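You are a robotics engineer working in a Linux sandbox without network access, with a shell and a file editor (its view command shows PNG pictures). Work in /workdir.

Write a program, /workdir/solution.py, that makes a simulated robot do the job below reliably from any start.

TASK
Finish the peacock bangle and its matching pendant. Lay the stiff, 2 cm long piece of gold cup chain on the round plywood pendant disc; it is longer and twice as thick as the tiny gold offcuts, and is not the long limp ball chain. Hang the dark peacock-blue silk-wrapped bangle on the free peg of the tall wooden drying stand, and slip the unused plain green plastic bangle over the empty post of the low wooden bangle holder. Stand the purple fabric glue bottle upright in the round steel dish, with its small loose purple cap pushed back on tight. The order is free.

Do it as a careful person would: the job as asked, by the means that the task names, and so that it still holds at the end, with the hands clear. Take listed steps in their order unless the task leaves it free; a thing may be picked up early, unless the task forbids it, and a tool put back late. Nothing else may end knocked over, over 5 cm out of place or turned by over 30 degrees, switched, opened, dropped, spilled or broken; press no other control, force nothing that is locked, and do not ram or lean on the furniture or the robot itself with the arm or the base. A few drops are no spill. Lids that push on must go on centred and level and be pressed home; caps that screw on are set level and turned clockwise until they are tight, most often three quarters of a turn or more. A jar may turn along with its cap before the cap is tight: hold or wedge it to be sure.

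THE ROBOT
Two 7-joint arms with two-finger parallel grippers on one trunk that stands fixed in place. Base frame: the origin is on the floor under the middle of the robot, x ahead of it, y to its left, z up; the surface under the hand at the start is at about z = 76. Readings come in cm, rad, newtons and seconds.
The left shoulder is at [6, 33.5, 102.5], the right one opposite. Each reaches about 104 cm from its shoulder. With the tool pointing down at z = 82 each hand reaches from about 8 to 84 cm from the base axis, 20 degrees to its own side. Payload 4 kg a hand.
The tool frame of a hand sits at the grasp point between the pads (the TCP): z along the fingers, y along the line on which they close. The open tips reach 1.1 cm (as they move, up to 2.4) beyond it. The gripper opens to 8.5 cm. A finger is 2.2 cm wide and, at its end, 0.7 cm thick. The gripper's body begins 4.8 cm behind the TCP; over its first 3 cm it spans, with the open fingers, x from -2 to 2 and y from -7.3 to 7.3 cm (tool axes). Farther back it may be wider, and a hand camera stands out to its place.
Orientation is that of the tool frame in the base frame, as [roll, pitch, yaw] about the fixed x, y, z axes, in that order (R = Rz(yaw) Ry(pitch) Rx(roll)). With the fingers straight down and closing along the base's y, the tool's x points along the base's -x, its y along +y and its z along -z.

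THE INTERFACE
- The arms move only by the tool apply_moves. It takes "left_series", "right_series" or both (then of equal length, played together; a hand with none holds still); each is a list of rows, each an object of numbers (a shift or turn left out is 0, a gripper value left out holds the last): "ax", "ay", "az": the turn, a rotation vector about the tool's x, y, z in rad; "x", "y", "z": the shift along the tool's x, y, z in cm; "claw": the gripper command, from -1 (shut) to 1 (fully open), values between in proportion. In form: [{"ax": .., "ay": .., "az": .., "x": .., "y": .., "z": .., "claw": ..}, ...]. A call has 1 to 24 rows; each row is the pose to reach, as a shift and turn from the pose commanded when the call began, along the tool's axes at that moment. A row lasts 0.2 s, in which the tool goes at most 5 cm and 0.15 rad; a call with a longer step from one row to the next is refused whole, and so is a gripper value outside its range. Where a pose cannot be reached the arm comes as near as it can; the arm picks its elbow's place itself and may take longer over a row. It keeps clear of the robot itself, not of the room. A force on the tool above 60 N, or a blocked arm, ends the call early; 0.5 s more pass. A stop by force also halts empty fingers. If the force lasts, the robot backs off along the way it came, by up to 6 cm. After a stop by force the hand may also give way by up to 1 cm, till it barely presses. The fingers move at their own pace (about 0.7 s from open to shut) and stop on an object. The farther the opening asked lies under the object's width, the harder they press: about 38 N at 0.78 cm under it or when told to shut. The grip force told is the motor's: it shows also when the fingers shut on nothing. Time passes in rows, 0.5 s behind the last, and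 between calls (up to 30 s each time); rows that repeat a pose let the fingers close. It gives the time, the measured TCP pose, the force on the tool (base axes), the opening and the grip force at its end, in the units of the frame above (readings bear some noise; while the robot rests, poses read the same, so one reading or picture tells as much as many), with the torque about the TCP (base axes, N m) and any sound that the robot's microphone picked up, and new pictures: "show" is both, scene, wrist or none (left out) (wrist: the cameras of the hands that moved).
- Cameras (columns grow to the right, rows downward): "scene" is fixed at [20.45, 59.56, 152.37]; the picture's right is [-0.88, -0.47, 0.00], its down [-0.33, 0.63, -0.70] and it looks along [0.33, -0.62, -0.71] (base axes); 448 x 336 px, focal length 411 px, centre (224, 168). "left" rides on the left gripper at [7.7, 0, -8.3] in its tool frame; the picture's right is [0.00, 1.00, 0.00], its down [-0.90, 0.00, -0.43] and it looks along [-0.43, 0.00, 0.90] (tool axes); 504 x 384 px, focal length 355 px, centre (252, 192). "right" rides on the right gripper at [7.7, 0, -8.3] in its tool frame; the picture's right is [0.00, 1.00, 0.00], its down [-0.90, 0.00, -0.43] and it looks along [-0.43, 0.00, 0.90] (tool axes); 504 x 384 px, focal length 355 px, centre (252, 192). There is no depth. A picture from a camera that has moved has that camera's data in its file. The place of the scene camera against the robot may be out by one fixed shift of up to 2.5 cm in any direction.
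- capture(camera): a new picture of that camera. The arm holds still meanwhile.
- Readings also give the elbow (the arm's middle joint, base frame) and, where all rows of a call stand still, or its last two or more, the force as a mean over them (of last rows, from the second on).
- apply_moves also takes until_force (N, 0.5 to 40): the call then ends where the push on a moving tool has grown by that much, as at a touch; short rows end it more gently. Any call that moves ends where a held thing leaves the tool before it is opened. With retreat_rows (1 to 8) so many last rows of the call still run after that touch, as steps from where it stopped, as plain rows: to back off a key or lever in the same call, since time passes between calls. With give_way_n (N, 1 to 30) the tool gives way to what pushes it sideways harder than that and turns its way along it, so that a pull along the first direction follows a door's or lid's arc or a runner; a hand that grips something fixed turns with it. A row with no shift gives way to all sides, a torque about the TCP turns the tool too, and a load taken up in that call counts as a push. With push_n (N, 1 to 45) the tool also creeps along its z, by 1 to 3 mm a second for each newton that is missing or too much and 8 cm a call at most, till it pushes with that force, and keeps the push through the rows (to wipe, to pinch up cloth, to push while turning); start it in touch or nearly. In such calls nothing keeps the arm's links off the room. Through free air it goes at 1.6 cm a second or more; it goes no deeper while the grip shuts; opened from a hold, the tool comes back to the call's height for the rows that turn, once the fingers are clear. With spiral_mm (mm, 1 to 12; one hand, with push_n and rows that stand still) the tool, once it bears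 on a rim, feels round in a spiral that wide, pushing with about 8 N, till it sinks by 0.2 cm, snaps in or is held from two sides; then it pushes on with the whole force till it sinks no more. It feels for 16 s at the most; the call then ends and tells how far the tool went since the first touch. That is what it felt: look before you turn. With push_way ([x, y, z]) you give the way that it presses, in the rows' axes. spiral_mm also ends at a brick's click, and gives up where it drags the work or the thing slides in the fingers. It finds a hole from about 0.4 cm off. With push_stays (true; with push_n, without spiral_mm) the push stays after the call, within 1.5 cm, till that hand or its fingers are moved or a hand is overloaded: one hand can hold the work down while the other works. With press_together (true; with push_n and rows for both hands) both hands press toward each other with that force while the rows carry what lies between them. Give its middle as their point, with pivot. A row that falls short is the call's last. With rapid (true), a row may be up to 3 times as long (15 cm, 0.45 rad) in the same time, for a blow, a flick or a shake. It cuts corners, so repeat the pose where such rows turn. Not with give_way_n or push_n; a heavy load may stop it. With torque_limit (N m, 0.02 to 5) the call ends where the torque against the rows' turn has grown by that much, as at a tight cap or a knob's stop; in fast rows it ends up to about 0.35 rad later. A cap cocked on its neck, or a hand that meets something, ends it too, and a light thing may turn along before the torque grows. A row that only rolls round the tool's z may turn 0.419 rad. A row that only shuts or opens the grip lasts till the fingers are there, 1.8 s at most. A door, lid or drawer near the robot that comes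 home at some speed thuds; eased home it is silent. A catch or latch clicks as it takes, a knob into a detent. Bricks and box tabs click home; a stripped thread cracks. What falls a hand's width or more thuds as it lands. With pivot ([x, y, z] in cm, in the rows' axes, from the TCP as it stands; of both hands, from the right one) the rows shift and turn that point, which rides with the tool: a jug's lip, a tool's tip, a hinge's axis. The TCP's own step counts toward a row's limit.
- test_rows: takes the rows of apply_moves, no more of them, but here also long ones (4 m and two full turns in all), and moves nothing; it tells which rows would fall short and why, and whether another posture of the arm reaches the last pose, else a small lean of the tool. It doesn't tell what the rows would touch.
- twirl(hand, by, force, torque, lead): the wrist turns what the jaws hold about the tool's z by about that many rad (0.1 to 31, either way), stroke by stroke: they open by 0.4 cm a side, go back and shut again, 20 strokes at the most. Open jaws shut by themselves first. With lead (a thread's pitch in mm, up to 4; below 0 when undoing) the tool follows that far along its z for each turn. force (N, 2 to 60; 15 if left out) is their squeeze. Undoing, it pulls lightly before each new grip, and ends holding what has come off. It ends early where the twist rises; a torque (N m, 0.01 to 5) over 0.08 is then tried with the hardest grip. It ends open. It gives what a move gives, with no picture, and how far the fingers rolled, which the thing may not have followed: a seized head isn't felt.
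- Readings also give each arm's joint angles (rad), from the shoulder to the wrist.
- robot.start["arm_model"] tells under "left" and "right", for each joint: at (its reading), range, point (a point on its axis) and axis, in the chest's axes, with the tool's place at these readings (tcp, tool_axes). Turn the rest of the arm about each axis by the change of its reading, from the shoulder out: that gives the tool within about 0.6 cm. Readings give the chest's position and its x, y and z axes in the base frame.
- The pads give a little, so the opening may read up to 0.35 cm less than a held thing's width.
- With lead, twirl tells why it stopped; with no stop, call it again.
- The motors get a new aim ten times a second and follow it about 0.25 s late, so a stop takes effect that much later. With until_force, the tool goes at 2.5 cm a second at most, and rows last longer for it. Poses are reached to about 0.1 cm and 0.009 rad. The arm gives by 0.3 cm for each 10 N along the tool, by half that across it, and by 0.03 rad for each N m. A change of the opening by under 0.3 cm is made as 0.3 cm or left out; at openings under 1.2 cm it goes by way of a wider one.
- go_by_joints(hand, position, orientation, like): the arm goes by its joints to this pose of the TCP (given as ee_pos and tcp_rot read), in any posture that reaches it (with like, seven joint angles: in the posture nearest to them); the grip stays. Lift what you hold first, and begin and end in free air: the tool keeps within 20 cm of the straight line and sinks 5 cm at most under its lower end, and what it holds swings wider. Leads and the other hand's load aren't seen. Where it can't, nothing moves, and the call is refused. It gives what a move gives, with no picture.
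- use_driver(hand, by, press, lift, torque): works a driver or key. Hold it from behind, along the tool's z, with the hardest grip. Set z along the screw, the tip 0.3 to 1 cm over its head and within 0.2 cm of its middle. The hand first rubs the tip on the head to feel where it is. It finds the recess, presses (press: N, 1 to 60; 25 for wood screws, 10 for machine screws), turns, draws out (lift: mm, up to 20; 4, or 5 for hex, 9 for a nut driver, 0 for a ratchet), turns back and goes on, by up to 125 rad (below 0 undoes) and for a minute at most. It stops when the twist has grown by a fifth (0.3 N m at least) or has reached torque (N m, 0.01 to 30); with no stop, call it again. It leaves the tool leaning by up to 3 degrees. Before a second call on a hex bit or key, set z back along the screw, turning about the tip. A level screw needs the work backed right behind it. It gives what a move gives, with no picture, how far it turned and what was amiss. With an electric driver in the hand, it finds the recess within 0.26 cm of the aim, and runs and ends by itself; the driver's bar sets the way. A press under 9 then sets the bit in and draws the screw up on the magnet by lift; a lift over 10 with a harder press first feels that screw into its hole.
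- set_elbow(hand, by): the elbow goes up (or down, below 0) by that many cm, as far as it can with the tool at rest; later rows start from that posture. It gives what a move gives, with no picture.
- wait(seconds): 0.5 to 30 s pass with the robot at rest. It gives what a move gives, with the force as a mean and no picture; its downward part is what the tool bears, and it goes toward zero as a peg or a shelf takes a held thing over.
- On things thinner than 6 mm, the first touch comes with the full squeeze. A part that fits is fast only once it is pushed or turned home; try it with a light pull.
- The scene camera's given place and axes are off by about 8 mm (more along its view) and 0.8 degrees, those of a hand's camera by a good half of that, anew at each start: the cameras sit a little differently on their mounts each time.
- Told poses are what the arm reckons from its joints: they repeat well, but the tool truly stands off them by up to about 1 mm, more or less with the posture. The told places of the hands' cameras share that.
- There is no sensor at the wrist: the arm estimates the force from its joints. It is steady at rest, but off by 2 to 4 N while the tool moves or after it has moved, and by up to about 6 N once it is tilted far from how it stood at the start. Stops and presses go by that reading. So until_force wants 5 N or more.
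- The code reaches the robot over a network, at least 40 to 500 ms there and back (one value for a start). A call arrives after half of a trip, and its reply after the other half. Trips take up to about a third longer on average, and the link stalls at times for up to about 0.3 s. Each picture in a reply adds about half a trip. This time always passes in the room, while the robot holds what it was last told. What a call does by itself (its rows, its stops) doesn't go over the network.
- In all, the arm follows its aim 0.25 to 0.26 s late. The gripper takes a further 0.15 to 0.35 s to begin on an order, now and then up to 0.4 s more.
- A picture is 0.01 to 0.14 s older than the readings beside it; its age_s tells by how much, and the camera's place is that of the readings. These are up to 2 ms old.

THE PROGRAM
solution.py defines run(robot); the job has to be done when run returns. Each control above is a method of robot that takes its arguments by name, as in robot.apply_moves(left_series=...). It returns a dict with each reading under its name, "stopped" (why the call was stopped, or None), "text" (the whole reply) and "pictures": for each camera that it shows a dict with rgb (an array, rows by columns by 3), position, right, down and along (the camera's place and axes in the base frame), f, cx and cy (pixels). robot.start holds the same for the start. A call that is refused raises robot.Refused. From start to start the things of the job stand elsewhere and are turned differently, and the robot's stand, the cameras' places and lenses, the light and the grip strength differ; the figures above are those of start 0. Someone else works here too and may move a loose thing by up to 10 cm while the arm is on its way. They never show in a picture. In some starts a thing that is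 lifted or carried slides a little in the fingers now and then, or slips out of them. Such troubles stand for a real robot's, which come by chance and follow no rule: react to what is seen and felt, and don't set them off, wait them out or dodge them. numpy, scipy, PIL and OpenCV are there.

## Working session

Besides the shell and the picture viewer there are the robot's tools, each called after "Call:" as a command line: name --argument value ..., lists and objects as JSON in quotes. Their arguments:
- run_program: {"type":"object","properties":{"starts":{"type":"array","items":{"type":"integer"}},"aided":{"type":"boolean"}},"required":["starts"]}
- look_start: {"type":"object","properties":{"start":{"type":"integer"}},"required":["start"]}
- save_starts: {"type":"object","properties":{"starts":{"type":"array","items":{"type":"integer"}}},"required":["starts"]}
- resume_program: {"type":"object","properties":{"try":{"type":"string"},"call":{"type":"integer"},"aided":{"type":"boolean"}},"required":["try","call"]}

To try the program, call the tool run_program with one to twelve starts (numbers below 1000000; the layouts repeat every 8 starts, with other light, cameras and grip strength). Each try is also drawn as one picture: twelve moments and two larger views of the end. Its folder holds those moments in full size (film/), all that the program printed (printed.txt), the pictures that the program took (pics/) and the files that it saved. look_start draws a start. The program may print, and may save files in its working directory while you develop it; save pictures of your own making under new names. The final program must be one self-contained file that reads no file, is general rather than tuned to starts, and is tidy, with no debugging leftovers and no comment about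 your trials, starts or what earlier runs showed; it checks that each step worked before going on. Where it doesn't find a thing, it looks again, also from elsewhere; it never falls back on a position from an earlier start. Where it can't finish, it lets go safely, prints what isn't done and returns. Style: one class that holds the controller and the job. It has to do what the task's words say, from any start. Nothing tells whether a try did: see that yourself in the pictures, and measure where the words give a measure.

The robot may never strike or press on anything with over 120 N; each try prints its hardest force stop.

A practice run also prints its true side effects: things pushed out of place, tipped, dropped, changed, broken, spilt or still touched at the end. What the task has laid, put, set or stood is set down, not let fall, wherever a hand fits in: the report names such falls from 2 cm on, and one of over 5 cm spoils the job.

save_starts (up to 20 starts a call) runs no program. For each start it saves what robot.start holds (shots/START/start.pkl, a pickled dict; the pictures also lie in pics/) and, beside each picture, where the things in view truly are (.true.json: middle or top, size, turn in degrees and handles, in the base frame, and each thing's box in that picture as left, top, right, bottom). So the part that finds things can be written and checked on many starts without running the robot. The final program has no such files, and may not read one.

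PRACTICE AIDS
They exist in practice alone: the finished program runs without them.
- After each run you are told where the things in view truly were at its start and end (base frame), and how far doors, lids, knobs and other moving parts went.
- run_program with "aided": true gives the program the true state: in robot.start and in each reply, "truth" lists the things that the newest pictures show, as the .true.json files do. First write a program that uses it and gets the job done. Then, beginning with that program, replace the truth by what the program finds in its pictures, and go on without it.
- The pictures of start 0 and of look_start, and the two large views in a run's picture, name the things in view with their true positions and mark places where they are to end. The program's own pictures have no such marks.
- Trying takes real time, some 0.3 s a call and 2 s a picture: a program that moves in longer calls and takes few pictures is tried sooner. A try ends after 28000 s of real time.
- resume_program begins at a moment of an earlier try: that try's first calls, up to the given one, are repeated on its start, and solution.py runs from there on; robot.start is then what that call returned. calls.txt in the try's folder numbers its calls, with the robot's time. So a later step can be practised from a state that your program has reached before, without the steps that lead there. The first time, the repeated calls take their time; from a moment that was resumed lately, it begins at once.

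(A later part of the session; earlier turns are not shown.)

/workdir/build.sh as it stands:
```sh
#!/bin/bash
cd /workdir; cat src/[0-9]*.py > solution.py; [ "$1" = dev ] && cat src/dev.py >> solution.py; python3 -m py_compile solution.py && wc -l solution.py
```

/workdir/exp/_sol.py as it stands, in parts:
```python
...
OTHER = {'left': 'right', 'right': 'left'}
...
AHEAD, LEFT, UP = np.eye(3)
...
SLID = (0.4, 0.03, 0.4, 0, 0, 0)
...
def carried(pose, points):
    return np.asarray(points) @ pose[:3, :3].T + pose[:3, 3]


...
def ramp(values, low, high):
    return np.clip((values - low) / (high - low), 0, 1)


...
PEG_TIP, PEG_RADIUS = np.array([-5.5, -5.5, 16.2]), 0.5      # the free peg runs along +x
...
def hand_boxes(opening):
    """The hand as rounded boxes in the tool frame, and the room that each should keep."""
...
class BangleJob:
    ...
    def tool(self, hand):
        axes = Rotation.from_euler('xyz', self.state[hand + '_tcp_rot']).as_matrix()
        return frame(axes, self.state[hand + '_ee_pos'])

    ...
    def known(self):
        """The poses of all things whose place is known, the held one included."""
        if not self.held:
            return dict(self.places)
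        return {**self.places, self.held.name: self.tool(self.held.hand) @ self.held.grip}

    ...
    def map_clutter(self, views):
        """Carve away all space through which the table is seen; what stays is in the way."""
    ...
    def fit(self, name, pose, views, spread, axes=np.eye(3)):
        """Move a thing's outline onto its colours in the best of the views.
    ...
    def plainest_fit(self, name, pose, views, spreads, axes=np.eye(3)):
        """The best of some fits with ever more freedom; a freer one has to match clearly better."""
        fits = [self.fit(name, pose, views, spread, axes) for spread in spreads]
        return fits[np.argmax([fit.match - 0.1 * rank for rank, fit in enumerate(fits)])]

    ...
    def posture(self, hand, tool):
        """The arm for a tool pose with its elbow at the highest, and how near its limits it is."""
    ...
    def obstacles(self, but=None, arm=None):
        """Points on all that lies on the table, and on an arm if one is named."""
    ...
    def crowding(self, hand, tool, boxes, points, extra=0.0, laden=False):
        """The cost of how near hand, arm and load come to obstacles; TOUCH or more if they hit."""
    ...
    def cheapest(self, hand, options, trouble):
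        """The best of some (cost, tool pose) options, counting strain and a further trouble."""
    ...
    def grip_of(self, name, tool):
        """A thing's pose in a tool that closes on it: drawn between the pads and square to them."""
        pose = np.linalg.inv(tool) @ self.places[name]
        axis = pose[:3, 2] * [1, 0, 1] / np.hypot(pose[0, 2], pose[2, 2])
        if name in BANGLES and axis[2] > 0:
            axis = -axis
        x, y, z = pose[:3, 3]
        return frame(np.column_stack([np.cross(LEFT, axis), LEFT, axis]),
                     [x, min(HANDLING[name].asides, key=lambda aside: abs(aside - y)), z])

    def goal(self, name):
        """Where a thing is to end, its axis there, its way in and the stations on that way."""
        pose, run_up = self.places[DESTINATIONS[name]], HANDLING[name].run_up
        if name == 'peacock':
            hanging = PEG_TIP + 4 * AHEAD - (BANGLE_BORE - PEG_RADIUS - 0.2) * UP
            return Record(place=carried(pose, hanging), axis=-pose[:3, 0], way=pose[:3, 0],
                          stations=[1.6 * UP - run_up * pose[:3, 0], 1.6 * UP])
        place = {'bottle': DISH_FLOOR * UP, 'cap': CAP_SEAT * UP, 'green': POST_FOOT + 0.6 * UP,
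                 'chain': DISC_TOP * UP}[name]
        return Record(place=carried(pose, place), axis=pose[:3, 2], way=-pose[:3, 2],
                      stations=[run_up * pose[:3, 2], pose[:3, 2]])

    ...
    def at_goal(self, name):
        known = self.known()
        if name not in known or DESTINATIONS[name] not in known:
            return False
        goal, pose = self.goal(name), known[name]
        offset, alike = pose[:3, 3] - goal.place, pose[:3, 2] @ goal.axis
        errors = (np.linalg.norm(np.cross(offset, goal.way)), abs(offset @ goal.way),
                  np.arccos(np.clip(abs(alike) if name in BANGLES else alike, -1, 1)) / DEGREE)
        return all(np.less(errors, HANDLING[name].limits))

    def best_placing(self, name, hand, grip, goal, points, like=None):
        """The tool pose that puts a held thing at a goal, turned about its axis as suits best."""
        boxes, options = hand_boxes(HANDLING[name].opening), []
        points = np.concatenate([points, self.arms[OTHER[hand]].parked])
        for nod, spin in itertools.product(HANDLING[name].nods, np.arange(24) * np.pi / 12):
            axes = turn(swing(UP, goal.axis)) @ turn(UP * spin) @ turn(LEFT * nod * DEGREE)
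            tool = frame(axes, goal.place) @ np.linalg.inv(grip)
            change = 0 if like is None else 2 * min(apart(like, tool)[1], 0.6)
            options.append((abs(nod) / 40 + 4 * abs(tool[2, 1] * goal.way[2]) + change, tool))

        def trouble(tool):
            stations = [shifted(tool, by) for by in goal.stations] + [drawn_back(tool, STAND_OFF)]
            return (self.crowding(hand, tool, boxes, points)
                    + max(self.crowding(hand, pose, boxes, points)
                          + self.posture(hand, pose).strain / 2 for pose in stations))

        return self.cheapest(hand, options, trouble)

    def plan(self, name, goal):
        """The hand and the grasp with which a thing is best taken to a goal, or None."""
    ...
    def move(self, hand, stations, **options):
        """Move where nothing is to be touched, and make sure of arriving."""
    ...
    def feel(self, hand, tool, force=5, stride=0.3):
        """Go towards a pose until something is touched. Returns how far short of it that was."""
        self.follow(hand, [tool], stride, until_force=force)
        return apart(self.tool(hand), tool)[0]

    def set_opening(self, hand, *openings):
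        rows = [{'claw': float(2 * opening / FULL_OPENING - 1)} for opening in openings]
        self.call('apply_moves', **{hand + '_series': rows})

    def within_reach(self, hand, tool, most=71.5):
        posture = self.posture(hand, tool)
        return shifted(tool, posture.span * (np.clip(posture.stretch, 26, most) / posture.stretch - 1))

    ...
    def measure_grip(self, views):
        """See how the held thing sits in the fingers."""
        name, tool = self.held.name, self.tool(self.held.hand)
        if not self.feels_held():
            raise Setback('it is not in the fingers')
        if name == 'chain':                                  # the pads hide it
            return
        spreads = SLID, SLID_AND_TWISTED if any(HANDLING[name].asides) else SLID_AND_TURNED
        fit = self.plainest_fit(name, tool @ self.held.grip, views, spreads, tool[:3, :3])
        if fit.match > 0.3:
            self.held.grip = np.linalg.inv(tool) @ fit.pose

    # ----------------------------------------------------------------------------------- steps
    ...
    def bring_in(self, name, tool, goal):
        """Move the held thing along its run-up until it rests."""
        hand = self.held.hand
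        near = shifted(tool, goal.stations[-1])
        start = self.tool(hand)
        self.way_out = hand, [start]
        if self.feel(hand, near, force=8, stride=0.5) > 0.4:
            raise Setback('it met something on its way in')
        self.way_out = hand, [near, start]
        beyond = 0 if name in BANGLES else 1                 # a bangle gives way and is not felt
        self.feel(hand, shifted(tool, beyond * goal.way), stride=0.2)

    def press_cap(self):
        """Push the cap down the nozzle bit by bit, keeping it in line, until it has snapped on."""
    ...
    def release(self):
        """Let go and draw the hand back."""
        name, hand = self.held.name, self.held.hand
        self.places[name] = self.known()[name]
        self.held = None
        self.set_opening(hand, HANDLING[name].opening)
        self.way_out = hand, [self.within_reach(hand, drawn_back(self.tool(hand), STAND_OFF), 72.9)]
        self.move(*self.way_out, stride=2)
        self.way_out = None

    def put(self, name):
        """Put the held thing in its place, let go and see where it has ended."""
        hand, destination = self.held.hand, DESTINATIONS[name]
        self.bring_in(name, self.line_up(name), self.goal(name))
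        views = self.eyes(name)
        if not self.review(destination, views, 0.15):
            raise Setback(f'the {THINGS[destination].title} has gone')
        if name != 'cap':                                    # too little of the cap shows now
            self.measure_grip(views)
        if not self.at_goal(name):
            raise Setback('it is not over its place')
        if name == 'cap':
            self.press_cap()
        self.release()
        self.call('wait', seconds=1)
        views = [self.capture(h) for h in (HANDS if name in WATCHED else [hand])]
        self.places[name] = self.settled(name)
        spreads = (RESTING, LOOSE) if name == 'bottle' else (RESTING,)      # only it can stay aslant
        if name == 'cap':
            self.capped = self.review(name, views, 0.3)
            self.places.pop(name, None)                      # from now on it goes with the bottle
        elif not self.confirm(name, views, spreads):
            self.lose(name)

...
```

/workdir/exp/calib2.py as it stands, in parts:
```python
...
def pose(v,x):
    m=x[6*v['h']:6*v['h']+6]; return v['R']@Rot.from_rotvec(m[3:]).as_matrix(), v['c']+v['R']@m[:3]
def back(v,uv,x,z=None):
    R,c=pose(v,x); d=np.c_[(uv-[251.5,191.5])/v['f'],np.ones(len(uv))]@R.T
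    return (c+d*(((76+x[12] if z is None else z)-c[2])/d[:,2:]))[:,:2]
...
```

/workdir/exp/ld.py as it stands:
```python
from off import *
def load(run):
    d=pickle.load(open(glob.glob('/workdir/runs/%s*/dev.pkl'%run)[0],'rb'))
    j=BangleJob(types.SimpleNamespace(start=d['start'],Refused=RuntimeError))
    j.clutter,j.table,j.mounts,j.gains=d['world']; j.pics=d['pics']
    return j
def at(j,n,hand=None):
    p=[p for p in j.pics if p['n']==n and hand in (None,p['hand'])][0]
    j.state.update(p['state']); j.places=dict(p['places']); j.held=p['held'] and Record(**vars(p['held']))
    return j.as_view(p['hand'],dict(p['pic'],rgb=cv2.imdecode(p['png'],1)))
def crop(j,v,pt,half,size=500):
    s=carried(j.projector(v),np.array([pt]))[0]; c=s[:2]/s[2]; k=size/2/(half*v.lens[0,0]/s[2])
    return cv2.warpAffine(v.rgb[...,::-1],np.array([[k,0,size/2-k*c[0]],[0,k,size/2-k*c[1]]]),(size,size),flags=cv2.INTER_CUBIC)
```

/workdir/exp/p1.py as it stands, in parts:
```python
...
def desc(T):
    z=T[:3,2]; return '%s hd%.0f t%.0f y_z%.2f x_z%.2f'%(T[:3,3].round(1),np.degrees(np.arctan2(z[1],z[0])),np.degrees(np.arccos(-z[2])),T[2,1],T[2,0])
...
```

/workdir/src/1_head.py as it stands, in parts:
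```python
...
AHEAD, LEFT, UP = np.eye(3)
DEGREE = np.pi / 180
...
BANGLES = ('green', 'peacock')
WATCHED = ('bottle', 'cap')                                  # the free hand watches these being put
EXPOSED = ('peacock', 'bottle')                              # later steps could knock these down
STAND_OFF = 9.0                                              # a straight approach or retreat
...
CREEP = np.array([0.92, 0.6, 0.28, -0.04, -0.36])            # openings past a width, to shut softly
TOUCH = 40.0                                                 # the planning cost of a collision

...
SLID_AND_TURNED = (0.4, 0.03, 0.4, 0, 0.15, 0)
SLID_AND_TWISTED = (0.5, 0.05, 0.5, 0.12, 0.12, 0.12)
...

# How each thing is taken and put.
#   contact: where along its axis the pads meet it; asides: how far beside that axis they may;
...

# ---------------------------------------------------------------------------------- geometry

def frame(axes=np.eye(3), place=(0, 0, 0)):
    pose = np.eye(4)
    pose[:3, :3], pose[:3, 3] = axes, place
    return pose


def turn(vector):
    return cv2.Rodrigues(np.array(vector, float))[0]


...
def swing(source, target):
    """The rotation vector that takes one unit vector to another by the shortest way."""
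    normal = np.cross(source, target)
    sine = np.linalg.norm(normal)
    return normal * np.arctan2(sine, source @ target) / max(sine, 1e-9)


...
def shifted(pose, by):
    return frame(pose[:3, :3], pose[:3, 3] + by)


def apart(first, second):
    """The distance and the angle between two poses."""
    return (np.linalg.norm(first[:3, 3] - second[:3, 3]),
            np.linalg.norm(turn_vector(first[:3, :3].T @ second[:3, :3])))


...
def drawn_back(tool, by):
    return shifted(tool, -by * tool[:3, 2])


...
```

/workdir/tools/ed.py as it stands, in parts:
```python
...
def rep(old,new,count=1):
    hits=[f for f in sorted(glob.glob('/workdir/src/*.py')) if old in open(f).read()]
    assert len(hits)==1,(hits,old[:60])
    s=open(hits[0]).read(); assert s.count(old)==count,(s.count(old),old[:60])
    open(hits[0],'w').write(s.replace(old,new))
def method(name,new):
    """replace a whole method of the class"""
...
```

View /workdir/view/a.png

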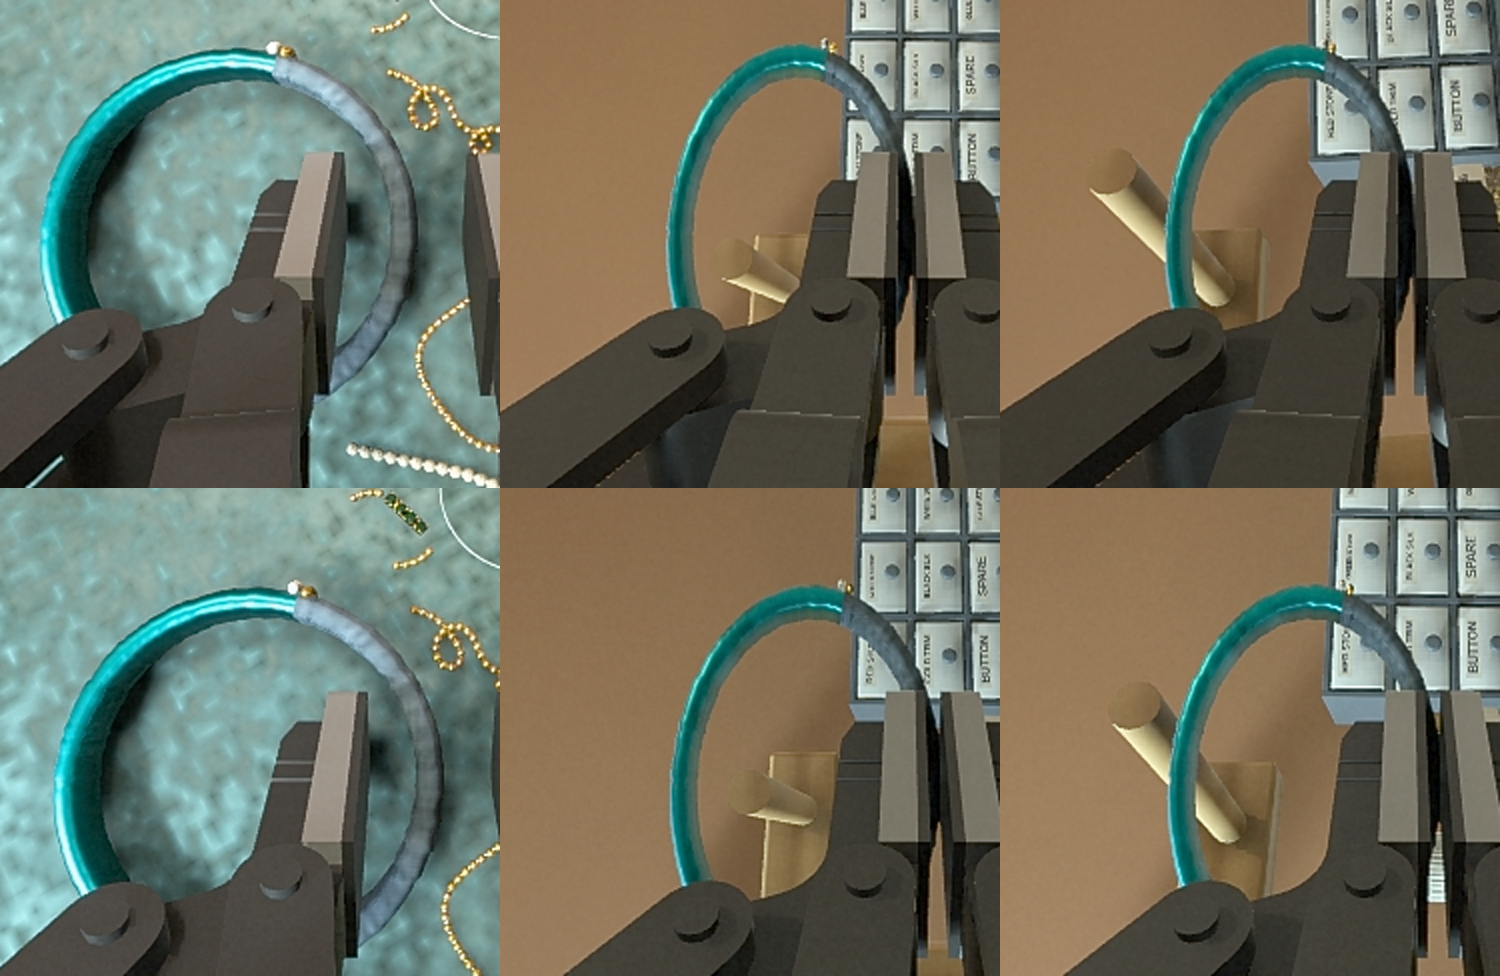

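```bash
cd /workdir/exp && cat > z2.py <<'E'
from ld import *
np.set_printoptions(precision=2,suppress=True)
for run,ns in (('037_start43',(200,204)),('037_start40',(220,224))):
    j=load(run)
    for n in ns:
        v=at(j,ns[0],'left'); G=j.held.grip.copy()
        v=at(j,n,'left'); T=j.tool('left')
        for s in (0.55,0.6,0.63,0.66,0.7,0.75):
            g=G.copy(); g[1,3]*=s
            j.held.grip=g
            f=j.fit('peacock',T@g@np.diag([1,s,1,1]),[v],SLID,T[:3,:3])
            print(run,n,s,'m%.2f v%.2f'%(f.match,f.visible),(np.linalg.inv(T)@f.pose)[:3,3]-g[:3,3])
E
python3 z2.py; cat off.py | head -20; cat p1.py
```

```text
037_start43 200 0.55 m0.61 v0.33 [ 0.93 -0.06 -1.8 ]
037_start43 200 0.6 m0.65 v0.34 [ 0.54 -0.02 -0.94]
037_start43 200 0.63 m0.66 v0.36 [ 0.35 -0.   -0.5 ]
037_start43 200 0.66 m0.67 v0.37 [ 0.04 -0.01  0.13]
037_start43 200 0.7 m0.69 v0.39 [-0.23  0.    0.82]
037_start43 200 0.75 m0.68 v0.40 [-0.49  0.02  1.43]
037_start43 204 0.55 m0.64 v0.32 [ 0.96 -0.08 -1.87]
037_start43 204 0.6 m0.67 v0.33 [ 0.65 -0.02 -1.22]
037_start43 204 0.63 m0.70 v0.34 [ 0.38 -0.02 -0.56]
037_start43 204 0.66 m0.71 v0.36 [ 0.16 -0.01 -0.04]
037_start43 204 0.7 m0.70 v0.38 [-0.1  -0.    0.54]
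037_start43 204 0.75 m0.70 v0.39 [-0.47  0.03  1.36]
037_start40 220 0.55 m0.03 v0.31 [-0.19 -0.01  0.3 ]
037_start40 220 0.6 m0.63 v0.29 [ 0.75 -0.06 -1.45]
037_start40 220 0.63 m0.66 v0.30 [ 0.5  -0.03 -1.  ]
037_start40 220 0.66 m0.66 v0.32 [ 0.18 -0.   -0.38]
037_start40 220 0.7 m0.69 v0.34 [-0.19 -0.    0.31]
037_start40 220 0.75 m0.68 v0.36 [-0.61  0.01  1.06]
037_start40 224 0.55 m0.06 v0.32 [-0.24  0.    0.22]
037_start40 224 0.6 m0.65 v0.27 [ 0.8  -0.08 -1.4 ]
037_start40 224 0.63 m0.70 v0.28 [ 0.57 -0.06 -1.14]
037_start40 224 0.66 m0.70 v0.29 [ 0.29 -0.03 -0.59]
037_start40 224 0.7 m0.73 v0.30 [-0.09 -0.    0.12]
037_start40 224 0.75 m0.72 v0.32 [-0.47  0.01  0.82]
"""offline harness: build a BangleJob from a logged run"""
import sys,pickle,time,glob,numpy as np,cv2,types
np.set_printoptions(precision=2,suppress=True,linewidth=170)
import os
src=''.join(open(f).read() for f in sorted(glob.glob('/workdir/src/[0-9]*.py')))
open('/workdir/exp/_sol.py','w').write(src)
sys.path.insert(0,'/workdir/exp')
from _sol import *
import _sol as S
def job_from(path):
    L=pickle.load(open(path,'rb')); j=BangleJob(types.SimpleNamespace(start=L['start']))
    V=[j.as_view(h,L['start']['pictures'][h]) for h in HANDS]
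    return j,V+more(j,path)
def more(j,path):
    V=[]
    for d in pickle.load(open(path,'rb'))['log']:
        if d['cam']=='scene' or d['tag']: continue
        j.state.update({k:v for k,v in d.items() if k not in('pic','cam','tag')}); V.append(j.as_view(d['cam'],d['pic'])); V[-1].state=dict(j.state)
    return V
def overlay(j,v,parts,im=None,col=(0,255,255)):
from ld import *
from multiprocessing import Pool
def desc(T):
    z=T[:3,2]; return '%s hd%.0f t%.0f y_z%.2f x_z%.2f'%(T[:3,3].round(1),np.degrees(np.arctan2(z[1],z[0])),np.degrees(np.arccos(-z[2])),T[2,1],T[2,0])
def one(run):
    j=load(run); j.table_edge=pickle.load(open('/workdir/runs/%s/dev.pkl'%run,'rb'))['edge']
    vs=[at(j,p['n'],p['hand']) for p in j.pics[:18]]; at(j,j.pics[18]['n']); j.map_clutter(vs)
    p=[p for p in j.pics if not p['held'] and 'green' in p['places'] and p['places']['green'][1,3]>15][0]
    at(j,p['n'],p['hand']); name='peacock'; g=j.goal(name)
    t0=time.time(); pl=j.plan(name,g); dt=time.time()-t0
    if pl is None: return run+' none'
    h=pl.hand; grip=j.grip_of(name,pl.grasp); b=j.best_placing(name,h,grip,g,j.obstacles(but=name))
    o='%s %s cost %.2f (%.0fs) aside %.1f grasp %s q%s\n      place %.2f %s nod%.0f q%s'%(run[-2:],h,pl.cost,dt,grip[1,3],desc(pl.grasp),np.round(j.posture(h,pl.grasp).joints,1),b.cost,desc(b.tool),np.degrees(np.arccos(abs((b.tool@grip)[:3,2]@g.axis))),np.round(j.posture(h,b.tool).joints,1))
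    def put(hand,T):
        ps=j.posture(hand,T); j.state[hand+'_ee_pos']=T[:3,3]; j.state[hand+'_tcp_rot']=Rotation.from_matrix(T[:3,:3]).as_euler('xyz'); j.state[hand+'_joint angles']=ps.joints; j.state[hand+'_elbow']=ps.elbow
    put(h,shifted(pl.grasp,3*UP)); j.state[h+'_opening']=.4; put(OTHER[h],frame(leaning(-SIDE[h]*30*DEGREE,20*DEGREE),[50,-SIDE[h]*60,112]))
    j.held=Record(name=name,hand=h,grip=grip); del j.places[name]
    goal=shifted(b.tool,g.stations[0]); R=j.routes(h,goal)
    if R:
        pts=j.obstacles(arm=OTHER[h]); bx=hand_boxes(.4)
        P=along([j.tool(h)]+R[0]+[goal],.5); z=np.array([j.load(a)[:,2].min()-j.table for a in P]); d=np.append(0,np.linalg.norm(np.diff(np.array(P)[:,:3,3],axis=0),axis=1))
        o+='\n      route n%d risk %.2f len %.0f high %.0f top %.0f strain %.1f minx %.1f'%(len(R),j.risk(h,R[0],goal,bx,pts),d.sum(),d[z>4.8].sum(),z.max(),max(j.posture(h,a).strain for a in R[0]),min(j.load(a)[:,0].mean() for a in P)-j.table_edge)
    return o
if __name__=='__main__':
  with Pool(2) as P: print('\n'.join(P.map(one,['036_start%d'%s for s in range(40,48)])))
```

```bash
cd /workdir && cp -r src /tmp/src_ctx7 && cat tools/ed.py && python3 - <<'E'
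import sys; sys.path.insert(0,'tools')
from ed import *
s=open('src/1_head.py').read()
a=s.index('# How each thing is taken and put.'); b=s.index('# ---------------------------------------------------------------------------------- geometry')
s=s[:a]+'''
def handling(asides=(0,), squash=1, nods=(0,), beyond=1, **more):
    """Describe how a thing is taken and put.

    contact: where along its axis the pads meet it; asides: how far beside that axis they may.
    sink: how far their lowest corner goes below that; floor: how high it stays over its underside.
    angles: between the fingers and its axis, the best first.
    width: where it is gripped; reads: the openings that prove a grip; opening: the one before it.
    squash: the share of its size across the pads that it keeps in the grip.
    nods: the tilts at which it may be let go, as it rights itself from them.
    run_up: the straight last stretch of a placing; play: the error that may be taken out unseen.
    beyond: how far below its goal it is lowered, unless it is felt to rest before.
    limits: how far it may end from its goal across and along the run-up, and in degrees.
    """
    return Record(asides=asides, squash=squash, nods=nods, beyond=beyond, **more)


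HANDLING = {
    'bottle': handling(contact=7.2, sink=1.3, floor=0.5, angles=(57, 50, 64, 72, 82),
                       width=3.8, reads=(3.2, 4.3), opening=6.0,
                       run_up=4.5, play=1.0, limits=(1.6, 0.7, 7)),
    'cap': handling(contact=1.7, sink=0.8, floor=0.2, angles=(55, 47, 63, 75, 90, 105),
                    width=1.2, reads=(0.7, 1.8), opening=2.5,
                    run_up=4.1, play=0.15, limits=(0.5, 0.9, 15)),
    'green': handling(contact=0, sink=0.6, floor=0.12, angles=(27, 35, 43, 50),
                      width=6.8, reads=(6.0, 7.4), opening=8.3, nods=(0, -6, 6, -12, 12),
                      run_up=10.0, play=1.5, beyond=0, limits=(3.0, 1.0, 25)),
    'peacock': handling(contact=0, asides=(-3.27, 3.27), sink=0.6, floor=0.12, angles=(35, 45, 25),
                        width=0.4, reads=(0.25, 1.0), opening=2.2, squash=0.67,
                        nods=(0, -10, 10, -20, 20),
                        run_up=7.0, play=1.0, beyond=-1.2, limits=(2.2, 2.8, 40)),
    'chain': handling(contact=0.2, sink=0, floor=0.4, angles=(0, 8, 16, 24, 32),
                      width=0.37, reads=(0.28, 0.6), opening=1.6,
                      run_up=3.5, play=1.5, limits=(1.8, 0.7, 20)),
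}


'''+s[b:]
s=s.replace("WATCHED = ('bottle', 'cap')                                  #","WATCHED = ('bottle', 'cap', 'peacock')                       #")
s=s.replace("""TOUCH = 40.0 ""","""HANG_LEAN = 10 * DEGREE                                      # let go, a bangle tips up its peg
HANG_DROP = 2.3                                              # the open hand lowers it by so much
TOUCH = 40.0 """)
open('src/1_head.py','w').write(s)
rep("""        x, y, z = pose[:3, 3]
        return frame(np.column_stack([np.cross(LEFT, axis), LEFT, axis]),
                     [x, min(HANDLING[name].asides, key=lambda aside: abs(aside - y)), z])""",
"""        (x, y, z), rule = pose[:3, 3], HANDLING[name]
        y = rule.squash * min(rule.asides, key=lambda aside: abs(aside - y))
        return frame(np.column_stack([np.cross(LEFT, axis), LEFT, axis]), [x, y, z])""")
rep("stations=[1.6 * UP - run_up * pose[:3, 0], 1.6 * UP])","stations=[1.8 * UP - run_up * pose[:3, 0], 1.8 * UP])")
rep("""        for nod, spin in itertools.product(HANDLING[name].nods, np.arange(24) * np.pi / 12):
            axes = turn(swing(UP, goal.axis)) @ turn(UP * spin) @ turn(LEFT * nod * DEGREE)
            tool = frame(axes, goal.place) @ np.linalg.inv(grip)
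            change = 0 if like is None else 2 * min(apart(like, tool)[1], 0.6)
            options.append((abs(nod) / 40 + 4 * abs(tool[2, 1] * goal.way[2]) + change, tool))
""","""        upright = turn(HANG_LEAN * np.cross(UP, goal.way)) @ turn(swing(UP, goal.axis))
        hung = abs(goal.way[2]) < 0.5                        # then it stands on the lower pad
        for nod, spin in itertools.product(HANDLING[name].nods, np.arange(24) * np.pi / 12):
            axes = upright @ turn(UP * spin) @ turn(LEFT * nod * DEGREE)
            tool = frame(axes, goal.place) @ np.linalg.inv(grip)
            roll = abs(np.arcsin(tool[2, 1]) - hung * np.copysign(np.pi / 2 - HANG_LEAN, grip[1, 3]))
            change = 0 if like is None else 2 * min(apart(like, tool)[1], 0.6)
            options.append((abs(nod) / 40 + (40 if hung else 4) * roll + change, tool))
""")
rep("""        spreads = SLID, SLID_AND_TWISTED if any(HANDLING[name].asides) else SLID_AND_TURNED
        fit = self.plainest_fit(name, tool @ self.held.grip, views, spreads, tool[:3, :3])
        if fit.match > 0.3:
            self.held.grip = np.linalg.inv(tool) @ fit.pose
""","""        squash = np.diag([1, HANDLING[name].squash, 1, 1])
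        fit = self.plainest_fit(name, tool @ self.held.grip @ squash, views,
                                (SLID, SLID_AND_TURNED), tool[:3, :3])
        if fit.match > 0.3:
            self.held.grip = np.linalg.inv(tool) @ fit.pose @ np.linalg.inv(squash)
""")
rep("""        beyond = 0 if name in BANGLES else 1                 # a bangle gives way and is not felt
        self.feel(hand, shifted(tool, beyond * goal.way), stride=0.2)
""","""        self.feel(hand, shifted(tool, -HANDLING[name].beyond * UP), stride=0.2)
""")
method('release','''    def release(self, drop=0):
        """Let go, lower the open hand by a drop, and draw it back."""
        name, hand = self.held.name, self.held.hand
        self.places[name] = self.known()[name]
        self.held = None
        self.set_opening(hand, HANDLING[name].opening)
        lowered = shifted(self.tool(hand), -drop * UP)
        self.way_out = hand, [lowered, self.within_reach(hand, drawn_back(lowered, STAND_OFF), 72.9)]
        if drop:
            self.move(hand, [lowered], stride=0.4)
        self.move(*self.way_out, stride=2)
        self.way_out = None
''')
rep("""            self.press_cap()
        self.release()
""","""            self.press_cap()
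        self.release(HANG_DROP if name == 'peacock' else 0)
""")
E
grep -n "SLID_AND_TWISTED" src/*.py
```

```text
import glob
def rep(old,new,count=1):
    hits=[f for f in sorted(glob.glob('/workdir/src/*.py')) if old in open(f).read()]
    assert len(hits)==1,(hits,old[:60])
    s=open(hits[0]).read(); assert s.count(old)==count,(s.count(old),old[:60])
    open(hits[0],'w').write(s.replace(old,new))
def method(name,new):
    """replace a whole method of the class"""
    import re
    for f in sorted(glob.glob('/workdir/src/[0-9]*.py')):
        s=open(f).read(); m=re.search(r'^    def %s\(.*?(?=^    def |^    @|^    # ---|^def |\Z)'%name,s,re.S|re.M)
        if m:
            tail=m.group(0)[len(m.group(0).rstrip('\n')):]
            open(f,'w').write(s[:m.start()]+(new.strip('\n')+tail if new.strip() else '')+s[m.end():]); return
    raise KeyError(name)
src/1_head.py:51:SLID_AND_TWISTED = (0.5, 0.05, 0.5, 0.12, 0.12, 0.12)
src/dev.py:52:            self.note('FIT', name, 'slid' if spread is SLID else 'turned' if spread in (SLID_AND_TURNED, SLID_AND_TWISTED) else '', carried(f.pose, m).round(2), 'ax', f.pose[:3, 2 if THINGS[name].round_when_upright else 0].round(2), 'd', d.round(2), '%.0fdeg m%.2f v%.2f c%.2f' % (ang, f.match, f.visible, f.cluttered))
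```

```bash
cd /workdir && python3 - <<'E'
import sys; sys.path.insert(0,'tools')
from ed import *
rep("SLID_AND_TWISTED = (0.5, 0.05, 0.5, 0.12, 0.12, 0.12)\n","")
rep("in (SLID_AND_TURNED, SLID_AND_TWISTED)","is SLID_AND_TURNED")
rep("self.way_out = hand, [lowered, self.within_reach(","self.way_out = hand, [self.within_reach(")
E
cd exp && time python3 p1.py
```

```text
40 right cost 13.08 (4s) aside -2.2 grasp [71.8  8.2 78.6] hd90 t45 y_z0.00 x_z-0.71 q[ 0.3  1.3  0.   0.7 -0.9  1.1 -1.4]
      place 11.68 [ 47.1 -36.8  88. ] hd55 t84 y_z-0.98 x_z-0.14 nod14 q[-0.9  1.1  0.   2.1 -1.3  1.5  1.4]
      route n22 risk 3.53 len 89 high 74 top 20 strain 0.6 minx 6.8
41 right cost 13.55 (4s) aside -2.2 grasp [71.8 19.2 78.7] hd75 t45 y_z0.00 x_z-0.71 q[ 0.5  1.3  0.   0.8 -0.9  0.7 -1.7]
      place 11.70 [ 47.1 -26.8  88. ] hd55 t84 y_z-0.98 x_z-0.14 nod14 q[-0.7  1.1  0.   2.3 -1.5  1.5  1.7]
      route n22 risk 4.86 len 76 high 33 top 12 strain inf minx 3.9
42 right cost 13.94 (4s) aside -2.2 grasp [76.7 14.3 78.7] hd75 t45 y_z0.00 x_z-0.71 q[ 0.4  1.3  0.   0.6 -0.8  0.9 -1.8]
      place 11.70 [ 52.3 -31.8  88. ] hd55 t84 y_z-0.98 x_z-0.14 nod14 q[-0.7  1.1  0.   2.1 -1.5  1.5  1.4]
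      route n22 risk 3.67 len 92 high 76 top 23 strain 0.8 minx 7.0
43 right cost 13.07 (4s) aside -2.2 grasp [71.7 14.5 78.7] hd75 t35 y_z0.00 x_z-0.57 q[ 0.5  1.2  0.   0.7 -0.6  0.8 -2. ]
      place 11.91 [ 47.2 -31.9  87.9] hd56 t84 y_z-0.98 x_z-0.14 nod22 q[-0.8  1.1  0.   2.2 -1.4  1.5  1.5]
      route n22 risk 3.40 len 94 high 73 top 23 strain 0.7 minx 6.9
44 right cost 12.94 (6s) aside -2.2 grasp [66.8 14.3 78.8] hd75 t35 y_z0.00 x_z-0.57 q[ 0.5  1.1  0.   1.  -0.7  0.7 -1.8]
      place 11.88 [ 42.3 -31.9  88. ] hd56 t84 y_z-0.98 x_z-0.14 nod22 q[-0.9  1.1  0.   2.3 -1.3  1.4  1.6]
      route n22 risk 3.41 len 90 high 71 top 20 strain 1.9 minx 6.5
45 right cost 15.30 (4s) aside -2.2 grasp [76.9 20.3 78.7] hd60 t45 y_z0.00 x_z-0.71 q[ 0.5  1.3  0.   0.7 -0.7  0.6 -2.1]
      place 11.70 [ 52.2 -26.7  88. ] hd55 t84 y_z-0.98 x_z-0.14 nod14 q[-0.6  1.1  0.   2.2  1.5 -1.5 -1.6]
      route n22 risk 4.99 len 81 high 32 top 12 strain inf minx 6.8
46 right cost 13.93 (4s) aside -2.2 grasp [79.  12.5 78.7] hd0 t45 y_z0.00 x_z-0.71 q[0.7 1.3 0.  0.8 0.9 0.6 1.8]
      place 11.70 [ 52.2 -36.8  88. ] hd55 t84 y_z-0.98 x_z-0.14 nod14 q[-0.8  1.1  0.   1.9 -1.4  1.5  1.3]
      route n21 risk 3.63 len 85 high 84 top 21 strain 2.4 minx 6.9
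47 right cost 12.68 (6s) aside -2.2 grasp [66.8 13.8 78.7] hd90 t35 y_z0.00 x_z-0.57 q[ 0.5  1.2  0.   0.8 -0.7  1.  -1.7]
      place 11.88 [ 42.2 -31.8  87.9] hd55 t84 y_z-0.98 x_z-0.14 nod22 q[-0.9  1.1  0.   2.3 -1.3  1.4  1.7]
      route n22 risk 3.45 len 87 high 71 top 20 strain 2.0 minx 6.9
real	1m31.883s
user	2m59.709s
sys	0m0.672s
```

```bash
cd /workdir && python3 - <<'E'
import sys; sys.path.insert(0,'tools')
from ed import *
method('best_placing','''    def best_placing(self, name, hand, grip, goal, points, like=None):
        """The tool pose that puts a held thing at a goal, turned about its axis as suits best."""
        rule, options = HANDLING[name], []
        wide, shut = hand_boxes(rule.opening), hand_boxes(rule.width)
        points = np.concatenate([points, self.arms[OTHER[hand]].parked])
        upright = turn(HANG_LEAN * np.cross(UP, goal.way)) @ turn(swing(UP, goal.axis))
        hung = abs(goal.way[2]) < 0.5                        # then it stands on the lower pad
        slope = hung * np.copysign(np.pi / 2 - HANG_LEAN, grip[1, 3])
        for nod, spin in itertools.product(rule.nods, np.arange(24) * np.pi / 12):
            axes = upright @ turn(UP * spin) @ turn(LEFT * nod * DEGREE)
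            tool = frame(axes, goal.place) @ np.linalg.inv(grip)
            roll = (40 if hung else 4) * abs(np.arcsin(tool[2, 1]) - slope)
            change = 0 if like is None else 2 * min(apart(like, tool)[1], 0.6)
            options.append((abs(nod) / 40 + roll + change, tool))

        def trouble(tool):
            stations = [(shifted(tool, by), shut) for by in goal.stations]
            return (self.crowding(hand, tool, wide, points)
                    + max(self.crowding(hand, pose, boxes, points)
                          + self.posture(hand, pose).strain / 2
                          for pose, boxes in stations + [(drawn_back(tool, STAND_OFF), wide)]))

        return self.cheapest(hand, options, trouble)
''')
E
cd exp && time python3 p1.py
```

```text
40 right cost 2.36 (4s) aside -2.2 grasp [71.8  8.2 78.6] hd90 t45 y_z0.00 x_z-0.71 q[ 0.3  1.3  0.   0.7 -0.9  1.1 -1.4]
      place 0.96 [ 47.1 -36.8  88. ] hd55 t84 y_z-0.98 x_z-0.14 nod14 q[-0.9  1.1  0.   2.1 -1.3  1.5  1.4]
      route n22 risk 3.53 len 89 high 74 top 20 strain 0.6 minx 6.8
41 right cost 3.01 (4s) aside -2.2 grasp [71.8 19.2 78.7] hd75 t45 y_z0.00 x_z-0.71 q[ 0.5  1.3  0.   0.8 -0.9  0.7 -1.7]
      place 1.16 [ 47.3 -27.1  87.9] hd65 t86 y_z-0.98 x_z-0.16 nod22 q[-0.7  1.1  0.   2.1 -1.4  1.5  1.5]
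      route n22 risk 3.40 len 82 high 75 top 23 strain 1.0 minx 6.8
42 right cost 3.22 (3s) aside -2.2 grasp [76.7 14.3 78.7] hd75 t45 y_z0.00 x_z-0.71 q[ 0.4  1.3  0.   0.6 -0.8  0.9 -1.8]
      place 0.98 [ 52.3 -31.8  88. ] hd55 t84 y_z-0.98 x_z-0.14 nod14 q[-0.7  1.1  0.   2.1 -1.5  1.5  1.4]
      route n22 risk 3.67 len 92 high 76 top 23 strain 0.8 minx 7.0
43 right cost 2.35 (3s) aside -2.2 grasp [71.7 14.5 78.7] hd75 t35 y_z0.00 x_z-0.57 q[ 0.5  1.2  0.   0.7 -0.6  0.8 -2. ]
      place 1.19 [ 47.2 -31.9  87.9] hd56 t84 y_z-0.98 x_z-0.14 nod22 q[-0.8  1.1  0.   2.2 -1.4  1.5  1.5]
      route n22 risk 3.40 len 94 high 73 top 23 strain 0.7 minx 6.9
44 right cost 2.46 (5s) aside -2.2 grasp [66.8 14.3 78.8] hd75 t35 y_z0.00 x_z-0.57 q[ 0.5  1.1  0.   1.  -0.7  0.7 -1.8]
      place 1.40 [ 42.3 -31.9  88. ] hd56 t84 y_z-0.98 x_z-0.14 nod22 q[-0.9  1.1  0.   2.3 -1.3  1.4  1.6]
      route n22 risk 3.41 len 90 high 71 top 20 strain 1.9 minx 6.5
45 right cost 4.58 (3s) aside -2.2 grasp [76.9 20.3 78.7] hd60 t45 y_z0.00 x_z-0.71 q[ 0.5  1.3  0.   0.7 -0.7  0.6 -2.1]
      place 0.99 [ 52.2 -26.7  88. ] hd55 t84 y_z-0.98 x_z-0.14 nod14 q[-0.6  1.1  0.   2.2  1.5 -1.5 -1.6]
      route n22 risk 4.99 len 81 high 32 top 12 strain inf minx 6.8
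46 right cost 3.21 (3s) aside -2.2 grasp [79.  12.5 78.7] hd0 t45 y_z0.00 x_z-0.71 q[0.7 1.3 0.  0.8 0.9 0.6 1.8]
      place 0.99 [ 52.2 -36.8  88. ] hd55 t84 y_z-0.98 x_z-0.14 nod14 q[-0.8  1.1  0.   1.9 -1.4  1.5  1.3]
      route n21 risk 3.63 len 85 high 84 top 21 strain 2.4 minx 6.9
47 right cost 2.26 (5s) aside -2.2 grasp [66.8 13.8 78.7] hd90 t35 y_z0.00 x_z-0.57 q[ 0.5  1.2  0.   0.8 -0.7  1.  -1.7]
      place 1.46 [ 42.2 -31.8  87.9] hd55 t84 y_z-0.98 x_z-0.14 nod22 q[-0.9  1.1  0.   2.3 -1.3  1.4  1.7]
      route n22 risk 3.45 len 87 high 71 top 20 strain 2.0 minx 6.9
real	1m29.285s
user	2m53.927s
sys	0m0.577s
```

```bash
cd /workdir && python3 - <<'E'
import sys; sys.path.insert(0,'tools')
from ed import *
rep("""        for nod, spin in itertools.product(rule.nods, np.arange(24) * np.pi / 12):
""","""        back = self.known()[name][:3, 3] - goal.place
        for nod, spin in itertools.product(rule.nods, np.arange(24) * np.pi / 12):
""")
rep("""            options.append((abs(nod) / 40 + roll + change, tool))""","""            detour = hung * 4 * ramp(tool[:3, 2] @ back, 0, 30)      # round to the stand's far side
            options.append((abs(nod) / 40 + roll + change + detour, tool))""")
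E
cd exp && time python3 p1.py
```

```text
40 left cost 4.66 (3s) aside -2.2 grasp [72.8  6.7 78.8] hd-30 t35 y_z0.00 x_z0.57 q[ 0.3  0.9  0.   1.5 -0.7  0.2  0.9]
      place 4.61 [ 47.  -34.6  88. ] hd-45 t83 y_z-0.98 x_z0.12 nod14 q[ 1.2  1.1  0.   1.6 -0.4 -1.1  1.6]
      route n21 risk 1.35 len 65 high 24 top 12 strain 0.3 minx 6.5
41 left cost 4.92 (3s) aside -2.2 grasp [77.  16.5 78.8] hd45 t35 y_z0.00 x_z0.57 q[ 0.5  1.1  0.   0.9  0.7  1.  -1.6]
      place 4.54 [ 46.9 -24.5  88. ] hd-46 t83 y_z-0.98 x_z0.13 nod14 q[ 1.1  1.1  0.   1.9 -0.3 -1.3  1.5]
      route n19 risk 1.18 len 68 high 19 top 12 strain 0.7 minx 6.8
42 left cost 5.13 (3s) aside -2.2 grasp [81.2 11.2 78.8] hd30 t35 y_z0.00 x_z0.57 q[ 0.5  1.2  0.   0.8  0.7  0.9 -1.4]
      place 4.57 [ 52.1 -29.5  88. ] hd-45 t83 y_z-0.98 x_z0.12 nod14 q[ 1.   1.1  0.   1.7 -0.3 -1.1  1.5]
      route n21 risk 1.23 len 67 high 20 top 12 strain 0.2 minx 7.0
43 left cost 5.02 (3s) aside -2.2 grasp [76.9 11.5 78.7] hd45 t35 y_z0.00 x_z0.57 q[ 0.5  1.2  0.   0.8  0.7  1.1 -1.6]
      place 4.62 [ 47.  -29.6  87.9] hd-45 t83 y_z-0.98 x_z0.12 nod14 q[ 1.1  1.1  0.   1.8 -0.4 -1.2  1.5]
      route n19 risk 1.14 len 68 high 18 top 12 strain 0.3 minx 6.9
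44 left cost 5.09 (4s) aside -2.2 grasp [72.  11.3 78.8] hd45 t35 y_z0.00 x_z0.57 q[ 0.6  1.1  0.   1.   0.7  1.  -1.8]
      place 4.68 [ 42.1 -29.6  88. ] hd-45 t83 y_z-0.98 x_z0.12 nod14 q[ 1.2  1.1  0.   1.9 -0.5 -1.2  1.5]
      route n19 risk 1.14 len 68 high 18 top 12 strain 0.3 minx 6.5
45 left cost 4.74 (3s) aside -2.2 grasp [77.4 17.6 78.8] hd-45 t35 y_z0.00 x_z0.57 q[ 0.1  1.   0.   1.3 -0.9  0.5  1.4]
      place 4.52 [ 52.  -24.5  88. ] hd-46 t83 y_z-0.98 x_z0.12 nod14 q[ 1.   1.1  0.   1.9 -0.2 -1.2  1.5]
      route n22 risk 1.45 len 66 high 26 top 12 strain 1.0 minx 6.9
46 left cost 4.58 (4s) aside -2.2 grasp [77.8  6.7 78.8] hd-30 t35 y_z0.00 x_z0.57 q[ 0.3  1.   0.   1.3 -0.5  0.3  0.6]
      place 4.52 [ 52.  -34.5  88. ] hd-46 t83 y_z-0.98 x_z0.13 nod14 q[ 1.1  1.1  0.   1.5 -0.3 -1.   1.6]
      route n21 risk 1.36 len 65 high 24 top 12 strain 0.2 minx 6.5
47 left cost 4.91 (6s) aside -2.2 grasp [67.3 12.5 78.7] hd-45 t35 y_z0.00 x_z0.57 q[ 0.2  0.9  0.   1.7 -1.3  0.3  1.9]
      place 4.60 [ 42.  -29.5  88. ] hd-46 t83 y_z-0.98 x_z0.13 nod14 q[ 1.2  1.1  0.   1.9 -0.5 -1.3  1.5]
      route n22 risk 1.45 len 66 high 26 top 12 strain 1.7 minx 6.4
real	1m31.723s
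user	2m50.118s
sys	0m0.485s
```

```bash
cd /workdir/exp && cat > p2.py <<'E'
from ld import *
from p1 import desc
run='036_start43'
j=load(run); vs=[at(j,p['n'],p['hand']) for p in j.pics[:18]]; at(j,j.pics[18]['n']); j.map_clutter(vs)
p=[p for p in j.pics if not p['held'] and 'green' in p['places'] and p['places']['green'][1,3]>15][0]
at(j,p['n'],p['hand']); name='peacock'; g=j.goal(name); pl=j.plan(name,g); h=pl.hand
grip=j.grip_of(name,pl.grasp); pts=j.obstacles(but=name); b=j.best_placing(name,h,grip,g,pts); print(desc(b.tool),b.cost)
def gaps(T,w):
    bx=hand_boxes(w); local=(pts-T[:3,3])@T[:3,:3]
    d=np.linalg.norm(np.maximum(abs(local[:,None]-bx.middle)-bx.half,0),axis=2)
    for i in range(len(bx.room)):
        k=d[:,i].argmin(); gp=d[k,i]-bx.radius[i]
        if gp<bx.room[i]+.3: print('   box',i,'gap %.2f room %.1f'%(gp,bx.room[i]),'at',carried(np.linalg.inv(j.places['stand']),pts[k]).round(1))
for t,T,w in (('low',shifted(b.tool,-1.1*UP),2.2),('tool',b.tool,2.2),('rel',shifted(b.tool,1.2*UP),2.2),('near',shifted(b.tool,g.stations[1]),.4),('start',shifted(b.tool,g.stations[0]),.4),('back',drawn_back(shifted(b.tool,-1.1*UP),4),2.2),('back',drawn_back(shifted(b.tool,-1.1*UP),9),2.2)):
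    print(t); gaps(T,w)
E
python3 p2.py
```

```text
[ 47.  -29.6  87.9] hd-45 t83 y_z-0.98 x_z0.12 4.623622873951468
low
   box 6 gap 0.84 room 1.2 at [-5.1 -5.3 15.7]
   box 9 gap 2.09 room 2.0 at [-3.4  5.4 13.3]
tool
   box 6 gap 0.37 room 1.2 at [-5.1 -5.  16.2]
   box 9 gap 1.38 room 2.0 at [-5.5  5.7 15.7]
rel
   box 4 gap 0.67 room 0.5 at [-4.3 -5.4 15.7]
   box 5 gap 0.19 room 0.5 at [-3.5 -5.4 15.7]
   box 6 gap 0.39 room 1.2 at [-5.5 -5.  16.2]
   box 9 gap 0.25 room 2.0 at [-5.5  5.2 15.8]
   box 12 gap 2.55 room 2.5 at [-5.5  5.2 15.8]
near
   box 5 gap 0.44 room 0.5 at [-3.9 -5.4 15.7]
   box 6 gap 0.36 room 1.2 at [-5.5 -5.  16.2]
   box 9 gap 0.05 room 2.0 at [-5.5  5.  16. ]
   box 12 gap 2.44 room 2.5 at [-5.5  5.  16. ]
start
back
back
```

```bash
cd /workdir && python3 - <<'E'
import sys; sys.path.insert(0,'tools')
from ed import *
rep("hanging = PEG_TIP + 4 * AHEAD","hanging = PEG_TIP + 3.2 * AHEAD")
rep("limits=(1.6, 0.7, 7)","limits=(1.6, 0.7, 0.7, 7)")
rep("limits=(0.5, 0.9, 15)","limits=(0.5, 0.9, 0.9, 15)")
rep("limits=(3.0, 1.0, 25)","limits=(3.0, 1.0, 1.0, 25)")
rep("run_up=7.0, play=1.0, beyond=-1.2, limits=(2.2, 2.8, 40)","run_up=6.2, play=1.0, beyond=-1.2, limits=(2.2, 2.4, 6.0, 40)")
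rep("limits=(1.8, 0.7, 20)","limits=(1.8, 0.7, 0.7, 20)")
rep("limits: how far it may end from its goal across and along the run-up, and in degrees.","limits: how far it may end beside, short of and past its goal, and how many degrees askew.")
rep("""abs(offset @ goal.way),
""","""-offset @ goal.way, offset @ goal.way,
""")
E
cd exp && python3 p2.py; cd ..; ./build.sh dev
```

```text
[ 46.2 -29.6  87.9] hd-45 t83 y_z-0.98 x_z0.12 2.161100448914147
low
   box 6 gap 0.94 room 1.2 at [-5.5 -5.3 15.7]
tool
   box 6 gap 0.58 room 1.2 at [-5.5 -5.  16.2]
   box 9 gap 1.66 room 2.0 at [-5.5  5.2 15.8]
rel
   box 4 gap 0.67 room 0.5 at [-5.1 -5.4 15.7]
   box 5 gap 0.19 room 0.5 at [-4.7 -5.3 15.7]
   box 6 gap 0.73 room 1.2 at [-5.5 -5.  16.4]
   box 9 gap 0.82 room 2.0 at [-5.5  5.2 15.8]
near
   box 5 gap 0.45 room 0.5 at [-4.7 -5.4 15.7]
   box 6 gap 0.79 room 1.2 at [-5.5 -5.  16.4]
   box 9 gap 0.78 room 2.0 at [-5.5  5.  16. ]
start
back
back
1666 solution.py
```

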